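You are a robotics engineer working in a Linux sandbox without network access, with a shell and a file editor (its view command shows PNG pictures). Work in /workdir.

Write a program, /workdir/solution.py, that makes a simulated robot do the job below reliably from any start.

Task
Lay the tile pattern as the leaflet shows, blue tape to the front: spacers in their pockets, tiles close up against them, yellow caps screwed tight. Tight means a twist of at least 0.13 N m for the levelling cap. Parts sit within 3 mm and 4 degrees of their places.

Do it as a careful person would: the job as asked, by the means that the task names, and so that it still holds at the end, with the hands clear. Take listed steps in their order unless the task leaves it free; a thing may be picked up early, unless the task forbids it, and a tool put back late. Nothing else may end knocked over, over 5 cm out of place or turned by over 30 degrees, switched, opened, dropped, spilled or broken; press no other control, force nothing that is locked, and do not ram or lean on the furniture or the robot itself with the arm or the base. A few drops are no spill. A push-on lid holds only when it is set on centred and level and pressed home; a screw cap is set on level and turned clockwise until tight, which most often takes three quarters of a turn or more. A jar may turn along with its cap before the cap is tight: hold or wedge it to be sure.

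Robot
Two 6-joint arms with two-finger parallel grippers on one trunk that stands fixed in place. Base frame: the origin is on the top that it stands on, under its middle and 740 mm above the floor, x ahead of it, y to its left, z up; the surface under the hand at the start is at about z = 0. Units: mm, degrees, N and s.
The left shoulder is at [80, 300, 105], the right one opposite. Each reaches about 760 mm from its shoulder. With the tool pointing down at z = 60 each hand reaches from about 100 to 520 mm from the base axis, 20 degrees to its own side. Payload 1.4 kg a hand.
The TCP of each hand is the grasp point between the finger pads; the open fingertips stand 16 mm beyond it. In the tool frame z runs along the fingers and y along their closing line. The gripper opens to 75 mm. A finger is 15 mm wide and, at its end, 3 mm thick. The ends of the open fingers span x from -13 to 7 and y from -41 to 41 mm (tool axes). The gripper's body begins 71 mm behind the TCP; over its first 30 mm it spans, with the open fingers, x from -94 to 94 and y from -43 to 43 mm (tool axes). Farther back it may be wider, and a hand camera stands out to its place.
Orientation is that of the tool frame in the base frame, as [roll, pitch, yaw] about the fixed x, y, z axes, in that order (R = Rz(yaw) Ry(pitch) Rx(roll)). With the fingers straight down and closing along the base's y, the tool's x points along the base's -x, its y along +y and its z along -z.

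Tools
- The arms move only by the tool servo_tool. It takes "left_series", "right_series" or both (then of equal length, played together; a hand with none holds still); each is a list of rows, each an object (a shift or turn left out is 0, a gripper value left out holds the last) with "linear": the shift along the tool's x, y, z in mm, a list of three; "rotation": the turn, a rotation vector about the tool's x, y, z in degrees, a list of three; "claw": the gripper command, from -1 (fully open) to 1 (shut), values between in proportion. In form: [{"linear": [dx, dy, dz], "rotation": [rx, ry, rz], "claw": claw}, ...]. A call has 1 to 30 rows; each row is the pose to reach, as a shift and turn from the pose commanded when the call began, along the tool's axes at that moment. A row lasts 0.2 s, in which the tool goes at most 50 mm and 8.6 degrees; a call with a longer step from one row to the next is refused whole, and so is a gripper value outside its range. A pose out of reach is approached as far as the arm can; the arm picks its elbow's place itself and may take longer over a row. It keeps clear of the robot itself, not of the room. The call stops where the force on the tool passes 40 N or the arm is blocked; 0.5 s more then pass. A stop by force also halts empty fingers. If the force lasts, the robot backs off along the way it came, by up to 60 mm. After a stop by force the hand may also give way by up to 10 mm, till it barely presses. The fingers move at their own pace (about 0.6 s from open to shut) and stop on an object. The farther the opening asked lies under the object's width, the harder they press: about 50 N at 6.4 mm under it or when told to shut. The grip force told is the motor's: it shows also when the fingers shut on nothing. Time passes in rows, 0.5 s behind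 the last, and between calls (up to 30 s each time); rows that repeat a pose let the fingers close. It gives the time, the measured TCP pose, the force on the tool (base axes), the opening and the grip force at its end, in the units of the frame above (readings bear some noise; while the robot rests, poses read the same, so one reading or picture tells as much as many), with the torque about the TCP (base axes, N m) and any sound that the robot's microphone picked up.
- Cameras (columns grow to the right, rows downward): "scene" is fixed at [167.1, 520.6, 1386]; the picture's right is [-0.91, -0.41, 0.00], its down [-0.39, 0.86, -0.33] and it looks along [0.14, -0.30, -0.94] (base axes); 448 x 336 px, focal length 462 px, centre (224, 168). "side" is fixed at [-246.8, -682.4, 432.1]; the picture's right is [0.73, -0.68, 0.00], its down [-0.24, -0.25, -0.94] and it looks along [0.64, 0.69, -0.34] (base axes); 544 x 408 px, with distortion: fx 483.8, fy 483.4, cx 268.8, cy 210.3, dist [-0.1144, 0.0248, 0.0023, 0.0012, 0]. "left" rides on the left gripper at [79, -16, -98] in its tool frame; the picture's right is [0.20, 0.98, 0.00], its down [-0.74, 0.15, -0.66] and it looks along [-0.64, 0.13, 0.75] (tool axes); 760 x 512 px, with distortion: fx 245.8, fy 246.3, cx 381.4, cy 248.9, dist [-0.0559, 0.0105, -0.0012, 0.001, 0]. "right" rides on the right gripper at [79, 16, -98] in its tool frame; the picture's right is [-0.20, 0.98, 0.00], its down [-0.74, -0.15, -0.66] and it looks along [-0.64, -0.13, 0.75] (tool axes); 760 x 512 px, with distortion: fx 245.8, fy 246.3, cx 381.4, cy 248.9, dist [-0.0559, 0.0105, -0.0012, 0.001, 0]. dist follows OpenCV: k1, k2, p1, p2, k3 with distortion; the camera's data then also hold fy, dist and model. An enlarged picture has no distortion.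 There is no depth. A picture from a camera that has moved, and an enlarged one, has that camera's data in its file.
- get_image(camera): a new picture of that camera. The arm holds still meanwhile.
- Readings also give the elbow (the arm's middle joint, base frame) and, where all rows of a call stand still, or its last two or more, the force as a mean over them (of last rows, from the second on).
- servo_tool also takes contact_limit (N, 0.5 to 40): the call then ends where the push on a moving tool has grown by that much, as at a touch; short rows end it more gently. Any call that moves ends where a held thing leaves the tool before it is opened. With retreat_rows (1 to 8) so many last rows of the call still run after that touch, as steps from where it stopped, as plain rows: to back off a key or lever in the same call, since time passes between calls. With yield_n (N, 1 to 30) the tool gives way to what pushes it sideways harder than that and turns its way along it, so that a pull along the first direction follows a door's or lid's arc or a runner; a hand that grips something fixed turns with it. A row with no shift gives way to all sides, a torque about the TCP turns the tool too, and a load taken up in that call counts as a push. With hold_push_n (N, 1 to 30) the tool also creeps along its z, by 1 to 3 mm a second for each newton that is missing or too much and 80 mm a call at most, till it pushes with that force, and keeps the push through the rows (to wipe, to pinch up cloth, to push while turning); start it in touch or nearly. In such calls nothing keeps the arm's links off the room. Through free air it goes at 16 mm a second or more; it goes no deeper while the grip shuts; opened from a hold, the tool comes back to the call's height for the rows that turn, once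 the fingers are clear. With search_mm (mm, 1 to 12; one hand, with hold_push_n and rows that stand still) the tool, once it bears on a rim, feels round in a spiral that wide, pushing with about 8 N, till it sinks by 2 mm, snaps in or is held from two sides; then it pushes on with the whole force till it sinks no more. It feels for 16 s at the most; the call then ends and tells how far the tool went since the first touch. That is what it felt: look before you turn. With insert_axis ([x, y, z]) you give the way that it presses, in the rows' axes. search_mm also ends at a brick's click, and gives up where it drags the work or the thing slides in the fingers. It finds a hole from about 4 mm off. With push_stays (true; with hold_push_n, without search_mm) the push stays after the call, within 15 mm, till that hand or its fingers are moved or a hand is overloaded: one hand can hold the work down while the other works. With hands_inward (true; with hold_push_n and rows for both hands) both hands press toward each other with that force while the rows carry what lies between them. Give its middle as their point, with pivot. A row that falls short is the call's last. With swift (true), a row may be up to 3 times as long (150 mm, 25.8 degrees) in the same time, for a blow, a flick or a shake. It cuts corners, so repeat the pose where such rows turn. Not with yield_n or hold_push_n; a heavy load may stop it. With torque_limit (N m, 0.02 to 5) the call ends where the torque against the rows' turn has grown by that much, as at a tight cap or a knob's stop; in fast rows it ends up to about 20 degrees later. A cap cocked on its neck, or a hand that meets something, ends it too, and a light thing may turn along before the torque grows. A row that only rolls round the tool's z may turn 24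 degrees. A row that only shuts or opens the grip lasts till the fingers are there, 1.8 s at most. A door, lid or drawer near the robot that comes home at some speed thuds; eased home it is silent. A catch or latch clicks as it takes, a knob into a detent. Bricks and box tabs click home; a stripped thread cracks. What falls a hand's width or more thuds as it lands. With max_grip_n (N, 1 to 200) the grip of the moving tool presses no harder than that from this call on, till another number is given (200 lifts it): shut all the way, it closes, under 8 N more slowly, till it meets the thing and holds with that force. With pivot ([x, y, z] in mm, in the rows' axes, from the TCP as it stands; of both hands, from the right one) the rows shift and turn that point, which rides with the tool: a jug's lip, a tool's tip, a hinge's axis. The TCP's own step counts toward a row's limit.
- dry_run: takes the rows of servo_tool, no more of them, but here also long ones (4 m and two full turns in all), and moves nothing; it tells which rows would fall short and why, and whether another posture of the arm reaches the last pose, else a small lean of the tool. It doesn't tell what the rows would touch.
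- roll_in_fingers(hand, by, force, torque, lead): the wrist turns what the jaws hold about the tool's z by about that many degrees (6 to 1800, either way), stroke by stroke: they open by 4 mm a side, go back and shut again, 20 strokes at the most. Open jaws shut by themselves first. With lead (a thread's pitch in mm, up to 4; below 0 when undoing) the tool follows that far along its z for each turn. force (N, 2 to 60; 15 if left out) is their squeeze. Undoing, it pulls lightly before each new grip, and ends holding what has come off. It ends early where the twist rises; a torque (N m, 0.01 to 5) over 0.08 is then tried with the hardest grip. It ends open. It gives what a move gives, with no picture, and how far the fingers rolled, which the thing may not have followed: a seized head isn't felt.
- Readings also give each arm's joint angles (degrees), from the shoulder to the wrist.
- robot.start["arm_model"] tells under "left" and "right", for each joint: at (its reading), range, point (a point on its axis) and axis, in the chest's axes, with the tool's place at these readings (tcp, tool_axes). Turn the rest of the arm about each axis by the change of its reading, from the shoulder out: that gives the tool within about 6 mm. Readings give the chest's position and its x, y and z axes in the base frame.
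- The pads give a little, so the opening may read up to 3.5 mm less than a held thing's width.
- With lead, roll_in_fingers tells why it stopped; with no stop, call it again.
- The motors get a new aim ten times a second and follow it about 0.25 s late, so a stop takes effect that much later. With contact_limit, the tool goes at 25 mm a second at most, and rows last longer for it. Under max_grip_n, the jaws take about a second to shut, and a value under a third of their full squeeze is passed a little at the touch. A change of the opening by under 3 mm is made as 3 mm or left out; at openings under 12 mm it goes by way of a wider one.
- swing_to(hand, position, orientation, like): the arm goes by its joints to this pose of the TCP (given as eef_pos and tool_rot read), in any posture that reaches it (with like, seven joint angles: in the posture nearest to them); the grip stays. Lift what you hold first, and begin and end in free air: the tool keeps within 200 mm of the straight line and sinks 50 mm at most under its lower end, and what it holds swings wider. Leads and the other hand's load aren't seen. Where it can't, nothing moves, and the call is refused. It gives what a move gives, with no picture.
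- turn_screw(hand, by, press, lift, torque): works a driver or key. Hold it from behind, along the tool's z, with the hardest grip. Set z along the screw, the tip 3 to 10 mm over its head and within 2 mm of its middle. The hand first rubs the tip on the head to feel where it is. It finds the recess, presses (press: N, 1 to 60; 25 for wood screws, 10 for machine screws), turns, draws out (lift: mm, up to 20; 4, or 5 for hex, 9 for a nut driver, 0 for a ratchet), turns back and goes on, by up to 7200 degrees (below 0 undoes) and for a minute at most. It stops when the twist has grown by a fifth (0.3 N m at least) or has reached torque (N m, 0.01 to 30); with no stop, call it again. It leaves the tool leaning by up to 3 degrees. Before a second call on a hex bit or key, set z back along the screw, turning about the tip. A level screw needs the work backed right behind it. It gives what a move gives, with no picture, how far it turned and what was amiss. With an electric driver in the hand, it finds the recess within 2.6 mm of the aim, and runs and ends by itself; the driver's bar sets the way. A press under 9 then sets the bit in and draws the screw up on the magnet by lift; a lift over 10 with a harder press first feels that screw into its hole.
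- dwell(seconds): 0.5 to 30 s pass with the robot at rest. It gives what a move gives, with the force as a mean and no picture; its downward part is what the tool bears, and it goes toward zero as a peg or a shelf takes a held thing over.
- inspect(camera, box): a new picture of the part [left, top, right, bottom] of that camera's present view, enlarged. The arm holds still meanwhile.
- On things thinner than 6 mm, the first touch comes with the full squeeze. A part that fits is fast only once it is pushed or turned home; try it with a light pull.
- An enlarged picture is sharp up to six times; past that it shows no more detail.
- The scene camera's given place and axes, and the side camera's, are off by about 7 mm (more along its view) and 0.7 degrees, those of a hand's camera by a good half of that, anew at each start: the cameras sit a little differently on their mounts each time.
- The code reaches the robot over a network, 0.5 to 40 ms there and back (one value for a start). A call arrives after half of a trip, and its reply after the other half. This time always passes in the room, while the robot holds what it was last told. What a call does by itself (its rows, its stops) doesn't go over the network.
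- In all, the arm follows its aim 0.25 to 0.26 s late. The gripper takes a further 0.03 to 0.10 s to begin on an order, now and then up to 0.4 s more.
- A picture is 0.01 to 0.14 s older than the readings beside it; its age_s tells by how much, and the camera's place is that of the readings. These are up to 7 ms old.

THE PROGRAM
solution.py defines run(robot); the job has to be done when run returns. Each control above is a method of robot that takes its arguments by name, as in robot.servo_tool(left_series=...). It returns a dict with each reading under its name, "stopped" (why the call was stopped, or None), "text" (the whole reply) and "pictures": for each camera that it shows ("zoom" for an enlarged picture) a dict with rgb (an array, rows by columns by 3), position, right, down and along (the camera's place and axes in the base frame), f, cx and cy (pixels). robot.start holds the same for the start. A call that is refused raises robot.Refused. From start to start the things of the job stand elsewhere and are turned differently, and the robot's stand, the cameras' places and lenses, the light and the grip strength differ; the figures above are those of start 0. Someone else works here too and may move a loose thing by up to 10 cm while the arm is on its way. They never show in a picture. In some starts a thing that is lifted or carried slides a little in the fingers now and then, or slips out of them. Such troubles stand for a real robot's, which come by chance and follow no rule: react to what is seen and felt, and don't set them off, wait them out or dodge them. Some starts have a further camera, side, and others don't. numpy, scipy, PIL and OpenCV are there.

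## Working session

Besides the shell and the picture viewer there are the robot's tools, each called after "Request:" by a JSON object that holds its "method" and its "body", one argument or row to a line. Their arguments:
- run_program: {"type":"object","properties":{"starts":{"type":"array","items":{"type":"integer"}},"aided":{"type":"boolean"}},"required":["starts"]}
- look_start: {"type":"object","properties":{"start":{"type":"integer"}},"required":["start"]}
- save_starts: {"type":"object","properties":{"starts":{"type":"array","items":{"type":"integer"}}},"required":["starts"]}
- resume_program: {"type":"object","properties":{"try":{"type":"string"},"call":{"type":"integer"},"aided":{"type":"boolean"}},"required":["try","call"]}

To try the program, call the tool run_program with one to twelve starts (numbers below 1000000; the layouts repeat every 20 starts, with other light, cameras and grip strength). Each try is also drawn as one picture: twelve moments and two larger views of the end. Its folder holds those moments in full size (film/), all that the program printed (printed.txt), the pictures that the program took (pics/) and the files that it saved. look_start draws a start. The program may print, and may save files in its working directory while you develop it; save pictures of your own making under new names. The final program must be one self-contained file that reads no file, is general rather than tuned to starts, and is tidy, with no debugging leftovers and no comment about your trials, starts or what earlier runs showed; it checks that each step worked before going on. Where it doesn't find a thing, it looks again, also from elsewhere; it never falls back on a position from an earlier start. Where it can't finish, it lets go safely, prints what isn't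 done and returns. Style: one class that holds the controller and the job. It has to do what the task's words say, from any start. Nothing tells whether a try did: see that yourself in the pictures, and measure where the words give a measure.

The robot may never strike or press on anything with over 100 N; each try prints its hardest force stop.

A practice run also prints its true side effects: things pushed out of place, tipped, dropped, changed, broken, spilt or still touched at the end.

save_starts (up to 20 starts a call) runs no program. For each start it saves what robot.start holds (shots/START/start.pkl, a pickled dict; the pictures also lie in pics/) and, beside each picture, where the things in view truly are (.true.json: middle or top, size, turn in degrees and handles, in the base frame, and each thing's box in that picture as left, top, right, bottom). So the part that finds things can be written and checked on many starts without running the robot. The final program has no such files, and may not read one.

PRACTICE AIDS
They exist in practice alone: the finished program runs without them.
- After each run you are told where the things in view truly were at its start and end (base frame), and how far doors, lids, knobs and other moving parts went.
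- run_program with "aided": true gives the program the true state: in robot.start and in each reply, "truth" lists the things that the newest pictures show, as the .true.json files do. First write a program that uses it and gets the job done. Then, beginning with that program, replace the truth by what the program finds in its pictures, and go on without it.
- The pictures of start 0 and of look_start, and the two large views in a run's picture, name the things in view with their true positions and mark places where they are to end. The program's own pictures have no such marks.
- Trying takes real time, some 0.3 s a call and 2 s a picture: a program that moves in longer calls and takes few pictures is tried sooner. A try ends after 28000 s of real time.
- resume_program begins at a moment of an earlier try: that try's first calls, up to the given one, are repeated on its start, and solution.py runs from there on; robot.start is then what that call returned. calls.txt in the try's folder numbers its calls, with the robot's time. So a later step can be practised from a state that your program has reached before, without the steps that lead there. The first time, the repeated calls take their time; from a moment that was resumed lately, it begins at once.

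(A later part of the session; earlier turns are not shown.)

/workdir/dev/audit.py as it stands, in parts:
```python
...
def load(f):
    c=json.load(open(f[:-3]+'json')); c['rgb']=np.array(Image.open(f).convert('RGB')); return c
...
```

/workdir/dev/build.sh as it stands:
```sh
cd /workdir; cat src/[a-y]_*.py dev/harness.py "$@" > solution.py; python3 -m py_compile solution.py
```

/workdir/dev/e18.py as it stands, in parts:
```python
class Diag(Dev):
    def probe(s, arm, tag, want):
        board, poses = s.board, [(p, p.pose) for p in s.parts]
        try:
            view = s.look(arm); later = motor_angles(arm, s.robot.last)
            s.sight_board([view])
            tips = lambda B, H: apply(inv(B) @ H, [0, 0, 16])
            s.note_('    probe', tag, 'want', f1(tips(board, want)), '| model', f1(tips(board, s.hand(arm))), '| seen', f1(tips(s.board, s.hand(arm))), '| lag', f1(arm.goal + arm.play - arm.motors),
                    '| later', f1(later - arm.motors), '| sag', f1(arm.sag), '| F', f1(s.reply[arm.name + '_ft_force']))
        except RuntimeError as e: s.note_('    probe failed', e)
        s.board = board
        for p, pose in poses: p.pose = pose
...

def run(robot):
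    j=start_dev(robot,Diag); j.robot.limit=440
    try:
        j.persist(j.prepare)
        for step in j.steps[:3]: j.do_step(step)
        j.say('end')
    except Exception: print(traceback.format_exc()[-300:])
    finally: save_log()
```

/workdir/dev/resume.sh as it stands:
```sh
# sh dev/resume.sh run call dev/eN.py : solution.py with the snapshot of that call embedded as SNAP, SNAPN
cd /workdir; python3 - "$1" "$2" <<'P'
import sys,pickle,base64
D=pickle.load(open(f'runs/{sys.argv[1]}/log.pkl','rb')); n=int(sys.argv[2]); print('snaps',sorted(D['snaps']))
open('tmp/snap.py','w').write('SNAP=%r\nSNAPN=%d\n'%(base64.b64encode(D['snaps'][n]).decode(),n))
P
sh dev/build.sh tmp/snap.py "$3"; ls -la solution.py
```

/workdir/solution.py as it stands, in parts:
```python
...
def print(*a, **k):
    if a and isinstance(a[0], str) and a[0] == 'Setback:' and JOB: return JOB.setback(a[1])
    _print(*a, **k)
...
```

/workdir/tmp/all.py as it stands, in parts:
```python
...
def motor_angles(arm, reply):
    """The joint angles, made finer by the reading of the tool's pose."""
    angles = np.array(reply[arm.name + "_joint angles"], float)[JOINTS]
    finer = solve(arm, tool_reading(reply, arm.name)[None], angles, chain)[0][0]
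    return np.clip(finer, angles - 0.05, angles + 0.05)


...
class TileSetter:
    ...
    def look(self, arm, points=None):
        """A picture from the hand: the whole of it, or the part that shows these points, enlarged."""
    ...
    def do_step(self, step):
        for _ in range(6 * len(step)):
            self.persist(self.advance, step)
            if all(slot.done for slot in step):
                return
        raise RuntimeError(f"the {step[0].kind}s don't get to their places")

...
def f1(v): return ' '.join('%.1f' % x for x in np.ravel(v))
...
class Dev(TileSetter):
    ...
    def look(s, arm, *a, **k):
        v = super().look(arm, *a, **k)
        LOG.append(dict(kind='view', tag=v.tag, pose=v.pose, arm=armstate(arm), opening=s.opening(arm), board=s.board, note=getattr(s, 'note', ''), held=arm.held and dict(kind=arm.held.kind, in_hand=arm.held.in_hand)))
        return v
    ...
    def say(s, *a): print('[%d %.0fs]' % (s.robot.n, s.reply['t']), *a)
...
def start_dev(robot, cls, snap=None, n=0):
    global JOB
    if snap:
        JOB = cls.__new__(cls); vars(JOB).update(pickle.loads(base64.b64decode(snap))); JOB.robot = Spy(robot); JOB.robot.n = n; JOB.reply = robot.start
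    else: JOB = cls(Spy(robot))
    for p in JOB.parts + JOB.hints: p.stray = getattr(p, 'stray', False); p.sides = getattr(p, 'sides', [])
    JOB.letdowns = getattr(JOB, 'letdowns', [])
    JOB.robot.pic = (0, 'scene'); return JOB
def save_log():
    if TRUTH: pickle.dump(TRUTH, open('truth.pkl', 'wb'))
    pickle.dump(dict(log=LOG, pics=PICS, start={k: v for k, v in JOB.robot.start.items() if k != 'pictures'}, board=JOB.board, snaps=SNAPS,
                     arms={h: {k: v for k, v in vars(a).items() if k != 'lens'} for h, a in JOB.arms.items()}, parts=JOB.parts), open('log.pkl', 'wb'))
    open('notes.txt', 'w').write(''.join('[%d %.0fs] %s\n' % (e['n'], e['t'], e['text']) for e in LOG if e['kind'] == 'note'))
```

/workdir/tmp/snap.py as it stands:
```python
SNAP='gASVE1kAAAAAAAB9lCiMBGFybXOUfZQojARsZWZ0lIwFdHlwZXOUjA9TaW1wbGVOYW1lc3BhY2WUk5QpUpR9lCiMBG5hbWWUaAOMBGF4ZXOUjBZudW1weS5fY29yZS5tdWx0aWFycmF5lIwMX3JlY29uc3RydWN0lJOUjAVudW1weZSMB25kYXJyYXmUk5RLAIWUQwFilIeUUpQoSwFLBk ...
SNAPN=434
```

Request:
{"method": "run_program", "body": {
  "starts": [802,2,602,402]
}}

```text
start 802: the program ran to its end; ended at 500 s after 270 calls; force stops 0; side effects: none; picture: runs/043_start802/film.png
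truly, at the start (base frame, mm): backer board middle [370.0, 40.0, 23.0], turned -90.0 degrees; glazed tile middle [370.0, 425.0, 23.0], turned -90.0 degrees; glazed tile middle [265.0, 295.0, 23.0], turned -90.0 degrees; glazed tile middle [370.0, -215.0, 23.0], turned -90.0 degrees; glazed tile middle [475.0, 295.0, 23.0], turned -90.0 degrees; glazed tile middle [475.0, -215.0, 23.0], turned -90.0 degrees; glazed tile middle [265.0, 425.0, 23.0], turned -90.0 degrees; glazed tile middle [265.0, -215.0, 23.0], turned -90.0 degrees; glazed tile middle [370.0, 295.0, 23.0], turned -90.0 degrees; glazed tile middle [475.0, 425.0, 23.0], turned -90.0 degrees; levelling spacer middle [250.0, -310.0, 32.0], turned -90.0 degrees; levelling spacer middle [330.0, -310.0, 32.0], turned -90.0 degrees; levelling spacer middle [393.0, -293.0, 32.0], turned -109.0 degrees; levelling spacer middle [490.0, -310.0, 32.0], turned -90.0 degrees; levelling cap middle [250.0, -372.0, 24.0], turned -90.0 degrees; levelling cap middle [330.0, -372.0, 24.0], turned -90.0 degrees
truly, at the end (base frame, mm): backer board middle [370.0, 40.0, 23.0], turned -90.0 degrees; glazed tile middle [371.0, -64.0, 29.0], turned 90.0 degrees; glazed tile middle [429.0, 144.0, 29.0], turned 90.0 degrees; glazed tile middle [370.0, -215.0, 23.0], turned -90.0 degrees; glazed tile middle [371.0, 144.0, 29.0], turned 90.0 degrees; glazed tile middle [475.0, -215.0, 23.0], turned -90.0 degrees; glazed tile middle [265.0, 425.0, 23.0], turned -90.0 degrees; glazed tile middle [265.0, -215.0, 23.0], turned -90.0 degrees; glazed tile middle [370.0, 295.0, 23.0], turned -90.0 degrees; glazed tile middle [370.0, 41.0, 29.0], turned 89.0 degrees; levelling spacer middle [397.0, -12.0, 41.0], turned 91.0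 degrees; levelling spacer middle [398.0, 93.0, 41.0], turned -180.0 degrees; levelling spacer middle [343.0, -12.0, 41.0], turned -180.0 degrees; levelling spacer middle [343.0, 93.0, 41.0], turned -180.0 degrees; levelling cap middle [250.0, -372.0, 24.0], turned -90.0 degrees; levelling cap middle [330.0, -372.0, 24.0], turned -90.0 degrees
[165 292s] SETBACK the spacer does not sit in its place
   STOP 245 stopped in row 5 (left hand): the held thing left the tool; the commanded pose is now the measured one
[245 454s] SETBACK stopped in row 5 (left hand): the held thing left the tool; the commanded pose is now the 
[248 458s] strays after 1 zooms | green 282.1 296.6 23.0 yaw 91 tilt 0
tor_angles(arm, s.robot.last)
                                ~~~~~~~~~~~~^^^^^^^^^^^^^^^^^^^
  File "solution.py", line 679, in motor_angles
    angles = np.array(reply[arm.name + "_joint angles"], float)[JOINTS]
                      ~~~~~^^^^^^^^^^^^^^^^^^^^^^^^^^^^
KeyError: 'left_joint angles'

start 2: the program ran to its end; ended at 403 s after 217 calls; force stops 0; side effects: none; picture: runs/043_start2/film.png
truly, at the start (base frame, mm): backer board middle [370.0, 40.0, 23.0], turned -90.0 degrees; glazed tile middle [370.0, 425.0, 23.0], turned -90.0 degrees; glazed tile middle [265.0, 295.0, 23.0], turned -90.0 degrees; glazed tile middle [370.0, -215.0, 23.0], turned -90.0 degrees; glazed tile middle [475.0, 295.0, 23.0], turned -90.0 degrees; glazed tile middle [475.0, -215.0, 23.0], turned -90.0 degrees; glazed tile middle [265.0, 425.0, 23.0], turned -90.0 degrees; glazed tile middle [265.0, -215.0, 23.0], turned -90.0 degrees; glazed tile middle [370.0, 295.0, 23.0], turned -90.0 degrees; glazed tile middle [475.0, 425.0, 23.0], turned -90.0 degrees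; levelling spacer middle [250.0, -310.0, 32.0], turned -90.0 degrees; levelling spacer middle [330.0, -310.0, 32.0], turned -90.0 degrees; levelling spacer middle [393.0, -293.0, 32.0], turned -109.0 degrees; levelling spacer middle [490.0, -310.0, 32.0], turned -90.0 degrees; levelling cap middle [250.0, -372.0, 24.0], turned -90.0 degrees; levelling cap middle [330.0, -372.0, 24.0], turned -90.0 degrees
truly, at the end (base frame, mm): backer board middle [370.0, 40.0, 23.0], turned -90.0 degrees; glazed tile middle [371.0, -63.0, 29.0], turned 90.0 degrees; glazed tile middle [428.0, 144.0, 29.0], turned 90.0 degrees; glazed tile middle [370.0, -215.0, 23.0], turned -90.0 degrees; glazed tile middle [370.0, 144.0, 29.0], turned 90.0 degrees; glazed tile middle [475.0, -215.0, 23.0], turned -90.0 degrees; glazed tile middle [265.0, 425.0, 23.0], turned -90.0 degrees; glazed tile middle [265.0, -215.0, 23.0], turned -90.0 degrees; glazed tile middle [370.0, 295.0, 23.0], turned -90.0 degrees; glazed tile middle [370.0, 41.0, 29.0], turned 90.0 degrees; levelling spacer middle [343.0, -11.0, 41.0], turned -180.0 degrees; levelling spacer middle [398.0, -12.0, 41.0], turned 180.0 degrees; levelling spacer middle [397.0, 92.0, 41.0], turned 178.0 degrees; levelling spacer middle [343.0, 92.0, 41.0], turned -90.0 degrees; levelling cap middle [250.0, -372.0, 24.0], turned -90.0 degrees; levelling cap middle [330.0, -372.0, 24.0], turned -90.0 degrees
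tor_angles(arm, s.robot.last)
                                ~~~~~~~~~~~~^^^^^^^^^^^^^^^^^^^
  File "solution.py", line 679, in motor_angles
    angles = np.array(reply[arm.name + "_joint angles"], float)[JOINTS]
                      ~~~~~^^^^^^^^^^^^^^^^^^^^^^^^^^^^
KeyError: 'left_joint angles'

start 602: the program ran to its end; ended at 425 s after 226 calls; force stops 0; side effects: none; picture: runs/043_start602/film.png
truly, at the start (base frame, mm): backer board middle [370.0, 40.0, 23.0], turned -90.0 degrees; glazed tile middle [370.0, 425.0, 23.0], turned -90.0 degrees; glazed tile middle [265.0, 295.0, 23.0], turned -90.0 degrees; glazed tile middle [370.0, -215.0, 23.0], turned -90.0 degrees; glazed tile middle [475.0, 295.0, 23.0], turned -90.0 degrees; glazed tile middle [475.0, -215.0, 23.0], turned -90.0 degrees; glazed tile middle [265.0, 425.0, 23.0], turned -90.0 degrees; glazed tile middle [265.0, -215.0, 23.0], turned -90.0 degrees; glazed tile middle [370.0, 295.0, 23.0], turned -90.0 degrees; glazed tile middle [475.0, 425.0, 23.0], turned -90.0 degrees; levelling spacer middle [250.0, -310.0, 32.0], turned -90.0 degrees; levelling spacer middle [330.0, -310.0, 32.0], turned -90.0 degrees; levelling spacer middle [393.0, -293.0, 32.0], turned -109.0 degrees; levelling spacer middle [490.0, -310.0, 32.0], turned -90.0 degrees; levelling cap middle [250.0, -372.0, 24.0], turned -90.0 degrees; levelling cap middle [330.0, -372.0, 24.0], turned -90.0 degrees
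truly, at the end (base frame, mm): backer board middle [370.0, 40.0, 23.0], turned -90.0 degrees; glazed tile middle [370.0, -64.0, 29.0], turned 90.0 degrees; glazed tile middle [428.0, 144.0, 29.0], turned 90.0 degrees; glazed tile middle [370.0, -215.0, 23.0], turned -90.0 degrees; glazed tile middle [370.0, 144.0, 29.0], turned 90.0 degrees; glazed tile middle [475.0, -215.0, 23.0], turned -90.0 degrees; glazed tile middle [265.0, 425.0, 23.0], turned -90.0 degrees; glazed tile middle [265.0, -215.0, 23.0], turned -90.0 degrees; glazed tile middle [370.0, 295.0, 23.0], turned -90.0 degrees; glazed tile middle [371.0, 40.0, 29.0], turned 90.0 degrees; levelling spacer middle [343.0, -12.0, 41.0], turned -180.0 degrees; levelling spacer middle [397.0, -12.0, 41.0], turned 180.0 degrees; levelling spacer middle [398.0, 92.0, 41.0], turned -180.0 degrees; levelling spacer middle [343.0, 92.0, 41.0], turned 0.0 degrees; levelling cap middle [250.0, -372.0, 24.0], turned -90.0 degrees; levelling cap middle [330.0, -372.0, 24.0], turned -90.0 degrees
[106 205s] SETBACK the spacer is not where it was
[110 212s] strays after 1 zooms | spacer 338.1 -280.5 17.3 yaw 0 tilt 0
tor_angles(arm, s.robot.last)
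                                ~~~~~~~~~~~~^^^^^^^^^^^^^^^^^^^
  File "solution.py", line 679, in motor_angles
    angles = np.array(reply[arm.name + "_joint angles"], float)[JOINTS]
                      ~~~~~^^^^^^^^^^^^^^^^^^^^^^^^^^^^
KeyError: 'left_joint angles'

start 402: the program ran to its end; ended at 405 s after 213 calls; force stops 0; side effects: none; picture: runs/043_start402/film.png
truly, at the start (base frame, mm): backer board middle [370.0, 40.0, 23.0], turned -90.0 degrees; glazed tile middle [370.0, 425.0, 23.0], turned -90.0 degrees; glazed tile middle [265.0, 295.0, 23.0], turned -90.0 degrees; glazed tile middle [370.0, -215.0, 23.0], turned -90.0 degrees; glazed tile middle [475.0, 295.0, 23.0], turned -90.0 degrees; glazed tile middle [475.0, -215.0, 23.0], turned -90.0 degrees; glazed tile middle [265.0, 425.0, 23.0], turned -90.0 degrees; glazed tile middle [265.0, -215.0, 23.0], turned -90.0 degrees; glazed tile middle [370.0, 295.0, 23.0], turned -90.0 degrees; glazed tile middle [475.0, 425.0, 23.0], turned -90.0 degrees; levelling spacer middle [250.0, -310.0, 32.0], turned -90.0 degrees; levelling spacer middle [330.0, -310.0, 32.0], turned -90.0 degrees; levelling spacer middle [393.0, -293.0, 32.0], turned -109.0 degrees; levelling spacer middle [490.0, -310.0, 32.0], turned -90.0 degrees; levelling cap middle [250.0, -372.0, 24.0], turned -90.0 degrees; levelling cap middle [330.0, -372.0, 24.0], turned -90.0 degrees
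truly, at the end (base frame, mm): backer board middle [370.0, 40.0, 23.0], turned -90.0 degrees; glazed tile middle [370.0, -63.0, 29.0], turned 90.0 degrees; glazed tile middle [430.0, 144.0, 29.0], turned 90.0 degrees; glazed tile middle [370.0, -215.0, 23.0], turned -90.0 degrees; glazed tile middle [371.0, 144.0, 29.0], turned 90.0 degrees; glazed tile middle [475.0, -215.0, 23.0], turned -90.0 degrees; glazed tile middle [265.0, 425.0, 23.0], turned -90.0 degrees; glazed tile middle [265.0, -215.0, 23.0], turned -90.0 degrees; glazed tile middle [370.0, 295.0, 23.0], turned -90.0 degrees; glazed tile middle [371.0, 41.0, 29.0], turned 90.0 degrees; levelling spacer middle [343.0, -12.0, 41.0], turned -180.0 degrees; levelling spacer middle [398.0, -11.0, 41.0], turned 0.0 degrees; levelling spacer middle [398.0, 92.0, 41.0], turned 180.0 degrees; levelling spacer middle [343.0, 93.0, 41.0], turned 0.0 degrees; levelling cap middle [250.0, -372.0, 24.0], turned -90.0 degrees; levelling cap middle [330.0, -372.0, 24.0], turned -90.0 degrees
tor_angles(arm, s.robot.last)
                                ~~~~~~~~~~~~^^^^^^^^^^^^^^^^^^^
  File "solution.py", line 679, in motor_angles
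    angles = np.array(reply[arm.name + "_joint angles"], float)[JOINTS]
                      ~~~~~^^^^^^^^^^^^^^^^^^^^^^^^^^^^
KeyError: 'left_joint angles'
```

```bash
cd /workdir && ls runs | tail -6 && cmp solution.py tmp/solution_042.py; cat src/[a-z]_*.py | cmp - tmp/solution_042.py && echo src_is_042; python3 - <<'P'
import pickle
for s in (802,2,602,402):
    D=pickle.load(open(f'runs/043_start{s}/log.pkl','rb')); print(s,sorted(D['snaps']))
P
tail -22 runs/043_start802/notes.txt; tail -5 runs/043_start802/calls.txt; for s in 2 602 402; do tail -7 runs/043_start$s/notes.txt; done
```

```text
042_start816
042_start819
043_start2
043_start402
043_start602
043_start802
solution.py tmp/solution_042.py differ: byte 91838, line 1738
src_is_042
802 [61, 76, 93, 110, 147, 166, 181, 198, 215, 237, 248, 265]
2 [61, 76, 91, 107, 122, 137, 156, 173, 190, 210]
602 [61, 76, 90, 104, 110, 124, 147, 165, 182, 198, 219]
402 [61, 75, 90, 105, 120, 136, 154, 170, 187, 206]
[229 425s]   aim x4 0.9 0.3 0.9 0.1 -0.3 0.0
[230 427s]   lower (39, 28, 4.5) calls 1 -0.8 1.6 30.5 0.1 -0.4 0.0 F 0.6 -0.7 0.1
[233 432s]   lower (13, np.float64(-3.098631039148655), 6.4) calls 3 0.4 -1.1 3.0 -0.0 0.0 0.4 F 2.1 -0.8 4.1
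[237 434s]   check q 0.52 0.70 -0.1 -0.6 0.0 0.1 0.0 -0.7
[237 434s]   done -0.0 -0.3 0.0 -0.3 0.0
[237 434s] bring green 281.0 297.8 left cost 1 lean 0 to -104.0 59.0 0.0 
[243 451s]   aim x3 0.6 0.3 -0.4 -0.1 0.0 0.0
[244 452s]   took; seen off -0.5 -1.6 0.9 -0.9 -0.4 0.0 width 49.3
[245 454s] SETBACK stopped in row 5 (left hand): the held thing left the tool; the commanded pose is now the measured one
[248 458s] survey 281.3 297.3 0 17 missing []
[248 458s] bring green 282.1 296.6 left cost 5 lean 0 to -104.0 59.0 0.0 
[251 472s]   aim x1 -0.1 -0.6 1.1 -0.0 -0.2 -0.3
[252 473s]   took; seen off -0.4 -1.9 0.7 -0.2 -0.3 -0.1 width 49.3
[256 483s]   sight q 0.71 0.71 inhand -1.0 0.2 0.0 0.2 -0.1 0.5 | board 0.3 -0.4 0.1 0.2 -0.0 0.1 | off -2.5 -0.6 41.3 0.1 0.7 0.6 | F -4.1 1.9 -1.0
[259 486s]   sight q 0.69 0.69 inhand 0.0 -0.0 0.0 -0.1 -0.0 0.0 | board -0.3 0.7 -0.1 -0.1 -0.1 0.0 | off -0.0 -2.1 16.8 -0.3 0.1 -0.2 | F -0.8 -0.1 0.5
[260 489s]   aim x1 0.5 1.1 0.8 -0.2 0.3 0.2
[261 491s]   lower (13, np.float64(-3.8626399617395393), 6.4) calls 1 0.5 -0.4 0.7 -0.1 -0.6 -0.1 F 0.5 -0.8 3.2
[265 493s]   check q 0.61 0.66 -103.9 58.7 0.4 0.0 0.1 -0.1
[265 493s]   PUSH left -104.0 54.0 along -1 lag 1.8 lean 0 gap 4.7 -0.1
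[267 497s]     aim miss 1.1 -0.3 -1.9 0.0 0.5 0.1 goal 14.7 38.3 72.7 72.9 89.3 105.5 lag 0.1 0.1 0.2 -0.1 0.5 0.2
[268 499s]     aim miss 1.2 -0.6 -1.1 0.1 0.3 -0.0 goal 14.7 38.3 72.7 72.9 89.3 105.5 lag -0.0 -0.0 0.2 -0.0 0.3 -0.0
[269 500s]     aim miss 0.3 -0.8 -0.3 0.2 0.0 -0.0 goal 14.7 38.3 72.7 72.9 89.3 105.5 lag -0.0 -0.0 0.1 0.1 -0.0 -0.0
266 495.4 s servo_tool
267 497.3 s servo_tool
268 498.9 s servo_tool
269 500.4 s servo_tool
270 500.4 s get_image
[202 379s]   sight q 0.77 0.77 inhand -0.1 -0.0 0.1 -0.0 0.1 -0.0 | board 1.6 0.2 0.2 -0.0 0.0 -0.2 | off -1.7 -0.5 15.3 -0.3 0.5 0.4 | F 1.2 -0.8 -0.2
[205 385s]   aim x3 -0.5 -0.1 0.2 -0.1 -0.0 0.0
[206 387s]   lower (13, -4, 6.4) calls 1 -0.8 -0.7 1.0 0.1 0.1 0.0 F -0.3 0.0 3.4
[210 389s]   check q 0.57 0.44 -103.4 58.9 -0.5 -0.0 -0.1 -0.3
[210 389s]   PUSH left -104.0 54.0 along -1 lag 1.8 lean 0 gap 4.9 -0.3
[214 399s]   check q 0.55 0.65 -103.1 58.9 -0.0 0.0 0.1 -0.7
[216 403s]     aim miss -0.8 0.4 -0.7 0.1 -0.3 0.2 goal 14.6 38.3 72.7 73.1 89.0 105.5 lag -0.0 0.1 -0.0 -0.1 -0.3 0.1
[210 399s]   sight q 0.78 0.78 inhand -0.0 -0.0 0.0 0.0 0.0 0.0 | board 0.2 0.2 -0.1 0.0 0.0 -0.1 | off 1.7 -0.4 20.9 0.4 -0.5 0.3 | F 0.8 0.6 0.5
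[214 407s]   aim x4 -0.0 -0.6 -0.7 -0.0 -0.1 0.0
[215 409s]   lower (13, -4, 6.4) calls 1 1.2 -0.8 1.3 0.0 -0.2 -0.1 F -0.3 -1.2 2.1
[219 411s]   check q 0.62 0.62 -103.7 58.2 0.3 0.1 0.0 -0.1
[219 411s]   PUSH left -104.0 54.0 along -1 lag 1.8 lean 0 gap 4.2 -0.1
[223 421s]   check q 0.61 0.72 -103.2 58.3 0.5 0.0 0.0 -0.3
[225 425s]     aim miss 0.1 0.4 -0.6 0.1 -0.0 0.0 goal 14.8 38.7 72.2 73.5 89.3 105.2 lag -0.1 0.2 -0.1 0.0 -0.1 -0.1
[199 382s]   sight q 0.84 0.84 inhand -0.0 0.0 -0.0 0.0 0.0 0.0 | board 0.9 -0.9 0.2 -0.2 0.1 -0.2 | off -1.8 0.8 16.6 0.4 0.1 -0.1 | F 0.6 0.3 -0.5
[201 386s]   aim x2 0.3 0.1 0.2 0.1 -0.1 0.2
[202 388s]   lower (13, -4, 6.4) calls 1 -0.7 0.5 1.3 0.0 -0.1 -0.2 F 0.9 -1.4 4.0
[206 390s]   check q 0.61 0.72 -103.8 59.2 0.6 0.1 -0.1 -0.4
[206 390s]   PUSH left -104.0 54.0 along -1 lag 1.8 lean 0 gap 5.2 -0.4
[210 401s]   check q 0.64 0.69 -103.1 59.4 0.7 0.0 0.1 -0.5
[212 404s]     aim miss 0.2 0.3 0.5 -0.1 0.1 0.4 goal 14.4 38.9 71.8 73.6 89.1 104.3 lag 0.0 -0.1 0.0 -0.0 0.1 0.4
```

```bash
cd /workdir && export OMP_NUM_THREADS=1 OPENBLAS_NUM_THREADS=1; python3 - <<'P'
s=open('dev/e18.py').read()
s=s.replace("view = s.look(arm); later = motor_angles(arm, s.robot.last)","view = s.look(arm)")
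s=s.replace("'| later', f1(later - arm.motors), ","")
open('dev/e18.py','w').write(s[:s.index('def run(robot)')])
open('dev/e19.py','w').write(s[:s.index('def run(robot)')]+'''def run(robot):
    j=start_dev(robot,Diag,SNAP,SNAPN); j.robot.limit=SNAPN+200
    try:
        j.do_step(j.steps[2])
        j.say('end')
    except Exception: print(traceback.format_exc()[-300:])
    finally: save_log()
''')
P
sh dev/resume.sh 043_start802 265 dev/e19.py
```

```text
snaps [61, 76, 93, 110, 147, 166, 181, 198, 215, 237, 248, 265]
-rw-r--r-- 1 agent agent 134210 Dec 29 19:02 solution.py
```

Request:
{"method": "resume_program", "body": {
  "try": "043_start802",
  "call": 265
}}

```text
start 802: the program ran to its end; ended at 688 s after 139 calls; force stops 0; side effects: none; picture: runs/044_start802/film.png
truly, at the start (base frame, mm): backer board middle [370.0, 40.0, 23.0], turned -90.0 degrees; glazed tile middle [370.0, 425.0, 23.0], turned -90.0 degrees; glazed tile middle [265.0, 295.0, 23.0], turned -90.0 degrees; glazed tile middle [370.0, -215.0, 23.0], turned -90.0 degrees; glazed tile middle [475.0, 295.0, 23.0], turned -90.0 degrees; glazed tile middle [475.0, -215.0, 23.0], turned -90.0 degrees; glazed tile middle [265.0, 425.0, 23.0], turned -90.0 degrees; glazed tile middle [265.0, -215.0, 23.0], turned -90.0 degrees; glazed tile middle [370.0, 295.0, 23.0], turned -90.0 degrees; glazed tile middle [475.0, 425.0, 23.0], turned -90.0 degrees; levelling spacer middle [250.0, -310.0, 32.0], turned -90.0 degrees; levelling spacer middle [330.0, -310.0, 32.0], turned -90.0 degrees; levelling spacer middle [393.0, -293.0, 32.0], turned -109.0 degrees; levelling spacer middle [490.0, -310.0, 32.0], turned -90.0 degrees; levelling cap middle [250.0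, -372.0, 24.0], turned -90.0 degrees; levelling cap middle [330.0, -372.0, 24.0], turned -90.0 degrees
truly, at the end (base frame, mm): backer board middle [370.0, 40.0, 23.0], turned -90.0 degrees; glazed tile middle [371.0, -64.0, 29.0], turned 90.0 degrees; glazed tile middle [424.0, 144.0, 29.0], turned 90.0 degrees; glazed tile middle [370.0, -215.0, 23.0], turned -90.0 degrees; glazed tile middle [370.0, 144.0, 29.0], turned 90.0 degrees; glazed tile middle [424.0, -64.0, 29.0], turned 90.0 degrees; glazed tile middle [265.0, 425.0, 23.0], turned -90.0 degrees; glazed tile middle [265.0, -215.0, 23.0], turned -90.0 degrees; glazed tile middle [423.0, 40.0, 29.0], turned 90.0 degrees; glazed tile middle [370.0, 41.0, 29.0], turned 89.0 degrees; levelling spacer middle [397.0, -12.0, 41.0], turned 92.0 degrees; levelling spacer middle [397.0, 92.0, 41.0], turned 180.0 degrees; levelling spacer middle [343.0, -12.0, 41.0], turned -180.0 degrees; levelling spacer middle [343.0, 93.0, 41.0], turned -180.0 degrees; levelling cap middle [250.0, -372.0, 24.0], turned -90.0 degrees; levelling cap middle [330.0, -372.0, 24.0], turned -90.0 degrees
[404 688s] end
```

```bash
cd /workdir; grep -v "sight q\|lower\|took" runs/044_start802/notes.txt | cut -c1-230
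```

```text
[265 493s]   PUSH left -104.0 54.0 along -1 lag 1.8 lean 0 gap 4.7 -0.1
[267 496s]     aim miss 0.9 -0.1 -0.8 -0.1 0.5 0.0 goal 14.7 38.3 72.7 72.9 89.3 105.5 lag 0.1 -0.0 0.1 -0.0 0.5 0.1
[268 496s]     probe start want -106.0 92.3 2.5 | model -105.1 92.4 3.3 | seen -105.2 92.3 3.0 | lag 0.1 -0.0 0.1 -0.0 0.5 0.1 | sag -0.0 -0.3 -0.2 0.0 -0.3 0.1 | F 0.2 -0.2 1.0
[270 498s]     probe end   want -106.0 80.8 2.5 | model -104.5 84.2 6.0 | seen -104.2 84.6 6.1 | lag 0.2 0.1 0.6 0.1 0.5 0.0 | sag -0.0 -0.3 -0.2 0.0 -0.3 0.1 | F 0.6 0.4 0.1
[273 500s]   check q 0.64 0.72 -103.6 57.6 0.4 -0.0 0.1 -0.0
[273 500s]     board moved -0.2 0.0 0.3 0.0 0.1 0.0 lag -0.0 -0.1 0.4 -0.2 0.5 -0.1
[273 500s]   PUSH left -104.0 54.0 along -0 lag 2.6 lean 0 gap 3.6 -0.0
[275 504s]     aim miss 1.7 -0.5 -2.1 0.3 0.4 -0.3 goal 14.9 38.1 73.0 72.9 89.4 105.7 lag -0.1 0.3 -0.0 0.1 0.3 -0.3
[276 506s]     aim miss 0.4 0.4 -1.4 0.2 0.3 0.1 goal 14.9 38.1 73.0 72.9 89.4 105.7 lag 0.0 0.4 -0.4 0.3 0.2 0.2
[277 506s]     probe start want -104.9 91.2 2.5 | model -104.5 90.9 3.9 | seen -104.9 90.7 3.8 | lag 0.0 0.4 -0.4 0.3 0.2 0.2 | sag -0.1 -0.2 -0.2 0.1 -0.1 -0.1 | F -0.1 -0.8 0.9
[279 508s]     probe end   want -104.9 80.0 2.5 | model -103.4 82.8 4.8 | seen -103.8 83.1 5.3 | lag 0.0 0.0 0.4 0.2 0.3 -0.0 | sag -0.1 -0.2 -0.2 0.1 -0.1 -0.1 | F 1.9 0.9 0.5
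[282 510s]   check q 0.61 0.71 -103.5 56.1 0.4 -0.0 -0.0 0.0
[282 510s]     board moved -0.0 -0.5 -0.6 -0.1 0.2 -0.1 lag 0.1 -0.1 0.3 -0.3 0.3 -0.1
[282 510s]   PUSH left -104.0 54.0 along 0 lag 3.4 lean 0 gap 2.1 0.0
[284 514s]     aim miss 0.6 -0.7 1.0 -0.1 0.1 -0.1 goal 15.2 37.9 73.3 72.9 89.5 105.9 lag -0.0 -0.4 0.3 -0.1 0.1 -0.1
[285 514s]     probe start want -103.6 89.7 2.5 | model -103.0 90.3 1.5 | seen -102.9 89.6 0.7 | lag -0.0 -0.4 0.3 -0.1 0.1 -0.1 | sag -0.1 -0.2 -0.2 0.1 -0.1 -0.1 | F 0.3 -1.0 0.2
[287 517s]     probe end   want -103.6 79.2 2.5 | model -104.2 82.4 4.2 | seen -104.5 82.3 4.3 | lag 0.3 -0.0 0.4 0.2 0.2 0.1 | sag -0.1 -0.2 -0.2 0.1 -0.1 -0.1 | F 1.3 -0.2 0.4
[290 519s]   check q 0.59 0.72 -103.5 55.2 0.5 -0.0 -0.1 0.5
[290 519s]     board moved -0.2 -0.3 0.1 -0.1 0.1 -0.1 lag 0.2 -0.0 0.1 -0.2 0.2 0.1
[290 519s]   PUSH left -104.0 54.0 along 7 lag 4.0 lean 0 gap 1.2 0.5
[292 523s]     aim miss -0.1 0.6 1.6 -0.2 0.0 0.3 goal 16.7 38.6 72.1 73.5 89.6 107.3 lag 0.1 -0.2 -0.1 0.0 0.1 0.4
[293 525s]     aim miss -0.6 -0.5 0.4 0.3 0.2 -0.2 goal 16.7 38.6 72.1 73.5 89.6 107.3 lag 0.1 0.3 -0.6 0.6 0.1 -0.1
[294 525s]     probe start want -92.1 88.8 2.5 | model -92.7 89.3 2.1 | seen -93.1 88.3 1.5 | lag 0.1 0.3 -0.6 0.6 0.1 -0.1 | sag -0.0 -0.3 -0.2 0.1 -0.1 0.1 | F 1.3 -0.5 0.4
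[296 527s]     probe end   want -92.1 78.6 2.5 | model -92.1 80.6 5.4 | seen -92.9 80.4 5.4 | lag 0.1 0.4 -0.1 0.3 0.1 -0.3 | sag -0.0 -0.3 -0.2 0.1 -0.1 0.1 | F 0.7 1.0 1.4
[299 529s]   check q 0.55 0.71 -103.4 53.5 0.4 -0.0 -0.0 0.1
[299 529s]     board moved 0.1 -0.3 -0.0 0.1 0.0 -0.1 lag -0.1 0.1 0.2 -0.1 0.1 -0.1
[299 529s]   done 0.3 -0.2 -0.0 0.0 0.0
[299 529s] bring cream 491.4 -213.7 right cost 5 lean 0 to 104.0 59.0 0.0 
[304 545s]   aim x2 1.3 -0.1 0.9 0.1 -0.1 0.1
[314 566s]   aim x2 -0.1 -0.3 -0.3 -0.2 -0.2 -0.2
[319 570s]   check q 0.57 0.69 104.2 59.1 0.4 -0.0 -0.1 0.3
[319 570s]   PUSH right 104.0 54.0 along 1 lag 1.8 lean 0 gap 5.1 0.3
[321 575s]     aim miss -1.0 2.1 -5.4 -1.0 0.0 -0.1 goal 24.6 46.7 58.0 79.8 90.0 108.9 lag 0.1 0.7 -0.1 0.2 -0.4 0.2
[322 576s]     aim miss -1.2 -0.6 -3.0 -0.2 0.2 0.3 goal 24.6 46.7 58.0 79.8 90.0 108.9 lag 0.1 0.8 -0.7 0.2 0.1 -0.2
[323 578s]     aim miss 0.1 0.2 -2.4 -0.1 0.2 -0.0 goal 24.6 46.7 58.0 79.8 90.0 108.9 lag 0.1 0.2 0.2 -0.2 0.2 0.1
[324 580s]     aim miss 1.4 -0.1 -0.8 -0.2 0.0 0.1 goal 24.6 46.7 58.0 79.8 90.0 108.9 lag -0.2 0.2 -0.1 0.1 -0.0 -0.3
[325 580s]     probe start want 107.1 92.7 2.5 | model 105.7 92.6 3.3 | seen 105.9 92.2 3.9 | lag -0.2 0.2 -0.1 0.1 -0.0 -0.3 | sag 0.1 0.3 -0.0 -0.1 -0.6 -0.9 | F -0.1 0.1 0.7
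[327 582s]     probe end   want 107.1 80.8 2.5 | model 106.2 85.0 0.4 | seen 106.3 85.0 0.3 | lag 0.1 -0.2 -0.2 1.1 -0.1 -0.3 | sag 0.1 0.3 -0.0 -0.1 -0.6 -0.9 | F 2.0 0.5 0.0
[330 585s]   check q 0.58 0.72 103.7 56.2 0.6 -0.1 -0.0 -0.2
[330 585s]     board moved 0.3 0.3 0.2 -0.0 -0.1 -0.0 lag -0.0 -0.7 0.1 -0.2 -0.1 0.2
[330 585s]   PUSH right 104.0 54.0 along -2 lag 2.6 lean 0 gap 2.2 -0.2
[332 589s]     aim miss -0.9 0.9 0.1 -0.1 -0.1 0.0 goal 25.4 46.7 57.8 79.9 90.0 109.7 lag 0.1 -0.0 0.0 0.1 -0.1 0.1
[333 589s]     probe start want 101.2 89.8 2.5 | model 102.1 90.7 2.4 | seen 102.5 90.4 2.6 | lag 0.1 -0.0 0.0 0.1 -0.1 0.1 | sag 0.1 0.3 -0.0 -0.1 -0.6 -0.9 | F 3.6 2.9 0.7
[335 592s]     probe end   want 101.2 80.0 2.5 | model 102.2 84.6 0.5 | seen 103.0 84.7 0.0 | lag 0.3 -0.6 0.6 0.4 -0.2 0.1 | sag 0.1 0.3 -0.0 -0.1 -0.6 -0.9 | F 1.0 -0.1 -0.2
[338 593s]   check q 0.57 0.77 103.7 56.0 0.6 -0.1 -0.1 -0.2
[338 593s]     board moved -0.1 -0.2 -0.1 0.0 0.0 0.1 lag 0.0 -0.6 0.1 -0.4 -0.0 -0.1
[338 593s]   PUSH right 104.0 54.0 along -2 lag 3.4 lean 0 gap 2.0 -0.2
[340 598s]     aim miss -0.4 -0.1 0.2 0.0 0.1 -0.1 goal 25.4 46.7 57.9 79.8 90.0 109.7 lag 0.1 0.1 -0.1 0.1 0.1 0.2
[341 598s]     probe start want 100.7 89.6 2.5 | model 101.1 89.5 2.3 | seen 101.3 89.4 2.4 | lag 0.1 0.1 -0.1 0.1 0.1 0.2 | sag 0.1 0.3 -0.0 -0.1 -0.6 -0.9 | F 1.8 0.9 0.2
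[343 600s]     probe end   want 100.7 79.2 2.5 | model 100.9 83.4 0.0 | seen 101.3 83.7 -0.1 | lag 0.3 -0.6 0.4 0.6 0.1 0.2 | sag 0.1 0.3 -0.0 -0.1 -0.6 -0.9 | F 1.6 -0.3 1.0
[346 602s]   check q 0.55 0.79 103.7 55.1 0.6 -0.1 -0.1 -0.0
[346 602s]     board moved 0.1 0.0 0.1 -0.0 0.0 0.0 lag 0.0 -0.6 0.4 -0.2 0.3 -0.1
[346 602s]   PUSH right 104.0 54.0 along -0 lag 4.0 lean 0 gap 1.1 -0.0
[348 606s]     aim miss -0.3 0.5 0.8 0.1 0.2 -0.1 goal 25.0 45.9 59.3 79.3 89.9 109.2 lag 0.1 -0.1 -0.0 0.1 0.2 0.2
[349 606s]     probe start want 104.7 88.7 2.5 | model 105.0 89.1 1.7 | seen 105.3 89.0 2.0 | lag 0.1 -0.1 -0.0 0.1 0.2 0.2 | sag 0.1 0.3 -0.0 -0.1 -0.6 -0.9 | F 1.4 0.3 0.7
[351 608s]     probe end   want 104.7 78.6 2.5 | model 104.6 82.1 0.2 | seen 104.8 82.8 -0.2 | lag 0.2 -0.5 0.3 0.5 0.2 0.0 | sag 0.1 0.3 -0.0 -0.1 -0.6 -0.9 | F 1.1 -0.6 0.3
[354 611s]   check q 0.53 0.73 103.5 54.2 0.6 -0.1 -0.1 -0.0
[354 611s]     board moved -0.1 -0.0 -0.1 0.1 -0.1 -0.0 lag 0.1 -0.5 -0.1 -0.0 0.1 0.2
[354 611s]   done -0.2 0.1 0.0 -0.0 0.0
[354 611s] bring red 385.6 300.9 left cost 15 lean 12 to 0.0 59.0 0.0 
[358 625s]   aim x1 -1.4 0.6 -0.7 -0.2 0.1 -0.2
[368 644s]   aim x2 -0.1 0.5 -0.1 -0.1 -0.2 0.2
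[373 648s]   check q 0.57 0.74 -0.3 59.9 0.0 -0.0 0.1 -0.3
[373 648s]   PUSH left 0.0 54.0 along -1 lag 3.5 lean 20 gap 5.9 -0.3
[375 653s]     aim miss -0.8 1.3 -3.3 -0.8 -0.3 0.2 goal 29.1 49.6 51.6 73.2 71.4 -58.7 lag 0.1 0.9 -0.9 0.8 -0.1 0.0
[376 655s]     aim miss -1.5 0.7 -2.5 -0.0 -0.3 0.2 goal 29.1 49.6 51.6 73.2 71.4 -58.7 lag 0.0 -0.1 0.8 -0.5 0.2 0.2
[377 656s]     aim miss 1.8 1.0 -0.8 -0.2 -0.4 -0.1 goal 29.1 49.6 51.6 73.2 71.4 -58.7 lag 0.4 0.4 -0.8 0.6 0.3 0.2
[378 658s]     aim miss 0.4 0.1 0.8 0.0 0.1 0.0 goal 29.1 49.6 51.6 73.2 71.4 -58.7 lag -0.0 -0.2 0.1 -0.1 -0.1 0.1
[379 658s]     probe start want -1.8 93.5 4.9 | model -1.9 93.6 4.0 | seen -2.1 93.4 5.1 | lag -0.0 -0.2 0.1 -0.1 -0.1 0.1 | sag 0.1 0.4 -0.5 0.3 0.2 0.1 | F 0.7 -0.6 0.3
[381 661s]     probe end   want -1.8 79.1 4.9 | model -2.0 83.7 3.7 | seen -2.1 84.0 5.0 | lag 0.1 -0.7 0.9 0.1 -0.5 0.2 | sag 0.1 0.4 -0.5 0.3 0.2 0.1 | F 1.4 -0.4 0.9
[384 663s]   check q 0.58 0.73 -0.1 56.0 0.2 -0.0 0.2 1.0
[384 663s]     board moved -0.1 0.6 -0.9 -0.1 0.0 0.0 lag 0.0 -1.0 1.6 -1.1 -0.2 0.2
[384 663s]   PUSH left 0.0 54.0 along 9 lag 4.0 lean 20 gap 2.0 1.0
[386 667s]     aim miss -2.2 -0.3 -1.3 -0.4 -0.1 -0.0 goal 30.9 51.6 48.4 73.9 71.7 -56.8 lag -0.2 0.5 -0.5 0.5 -0.2 -0.4
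[387 669s]     aim miss -0.4 1.2 -0.6 0.1 0.2 0.1 goal 30.9 51.6 48.4 73.9 71.7 -56.8 lag 0.0 -0.7 1.6 -1.0 -0.1 0.2
[388 669s]     probe start want 14.9 89.7 4.9 | model 15.1 90.9 5.6 | seen 14.8 90.8 4.9 | lag 0.0 -0.7 1.6 -1.0 -0.1 0.2 | sag -0.0 0.7 -0.8 0.5 0.1 -0.1 | F 0.3 -0.2 0.5
[390 672s]     probe end   want 14.9 78.6 4.9 | model 14.5 81.5 3.0 | seen 14.1 82.7 3.4 | lag 0.1 -0.7 0.8 -0.1 -0.3 0.1 | sag -0.0 0.7 -0.8 0.5 0.1 -0.1 | F 1.3 -0.6 0.1
[393 674s]   check q 0.57 0.69 -0.1 54.3 0.2 -0.1 0.1 0.7
[393 674s]     board moved 0.5 0.6 0.4 0.1 -0.1 0.0 lag -0.0 -0.9 1.5 -0.8 -0.1 -0.1
[393 674s]   PUSH left 0.0 54.0 along 25 lag 4.0 lean 20 gap 0.3 0.7
[395 678s]     aim miss -1.6 0.7 -1.2 -0.1 0.0 0.1 goal 32.6 54.3 43.3 75.7 72.0 -55.1 lag -0.1 -0.4 1.1 -0.6 -0.1 0.0
[396 680s]     aim miss 1.6 0.4 1.8 0.4 0.2 -0.0 goal 32.6 54.3 43.3 75.7 72.0 -55.1 lag 0.1 -0.8 1.0 -0.7 0.0 0.2
[397 682s]     aim miss 1.2 0.1 1.9 0.3 0.1 -0.0 goal 32.6 54.3 43.3 75.7 72.0 -55.1 lag 0.1 -0.4 0.3 -0.2 0.1 0.1
[398 683s]     aim miss -0.1 -0.1 1.7 0.0 -0.2 -0.1 goal 32.6 54.3 43.3 75.7 72.0 -55.1 lag -0.0 0.1 -0.6 0.6 0.2 -0.1
[399 683s]     probe start want 30.6 88.2 4.9 | model 31.2 88.1 3.3 | seen 30.8 88.5 3.0 | lag -0.0 0.1 -0.6 0.6 0.2 -0.1 | sag 0.0 -0.0 0.1 0.1 0.2 0.0 | F 4.1 -1.8 1.1
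[401 686s]     probe end   want 30.6 78.6 4.9 | model 29.1 80.3 4.4 | seen 28.7 81.6 4.5 | lag 0.1 0.1 -0.2 0.3 -0.5 -0.0 | sag 0.0 -0.0 0.1 0.1 0.2 0.0 | F 2.0 0.5 -0.5
[404 688s]   check q 0.54 0.72 0.0 53.4 0.3 0.0 0.0 -0.1
[404 688s]     board moved -4.9 -7.5 -6.3 -1.9 1.3 -0.0 lag 0.1 -1.0 1.0 -1.4 -0.2 -0.0
[404 688s]   done 0.0 -0.3 -0.0 -0.1 0.0
```

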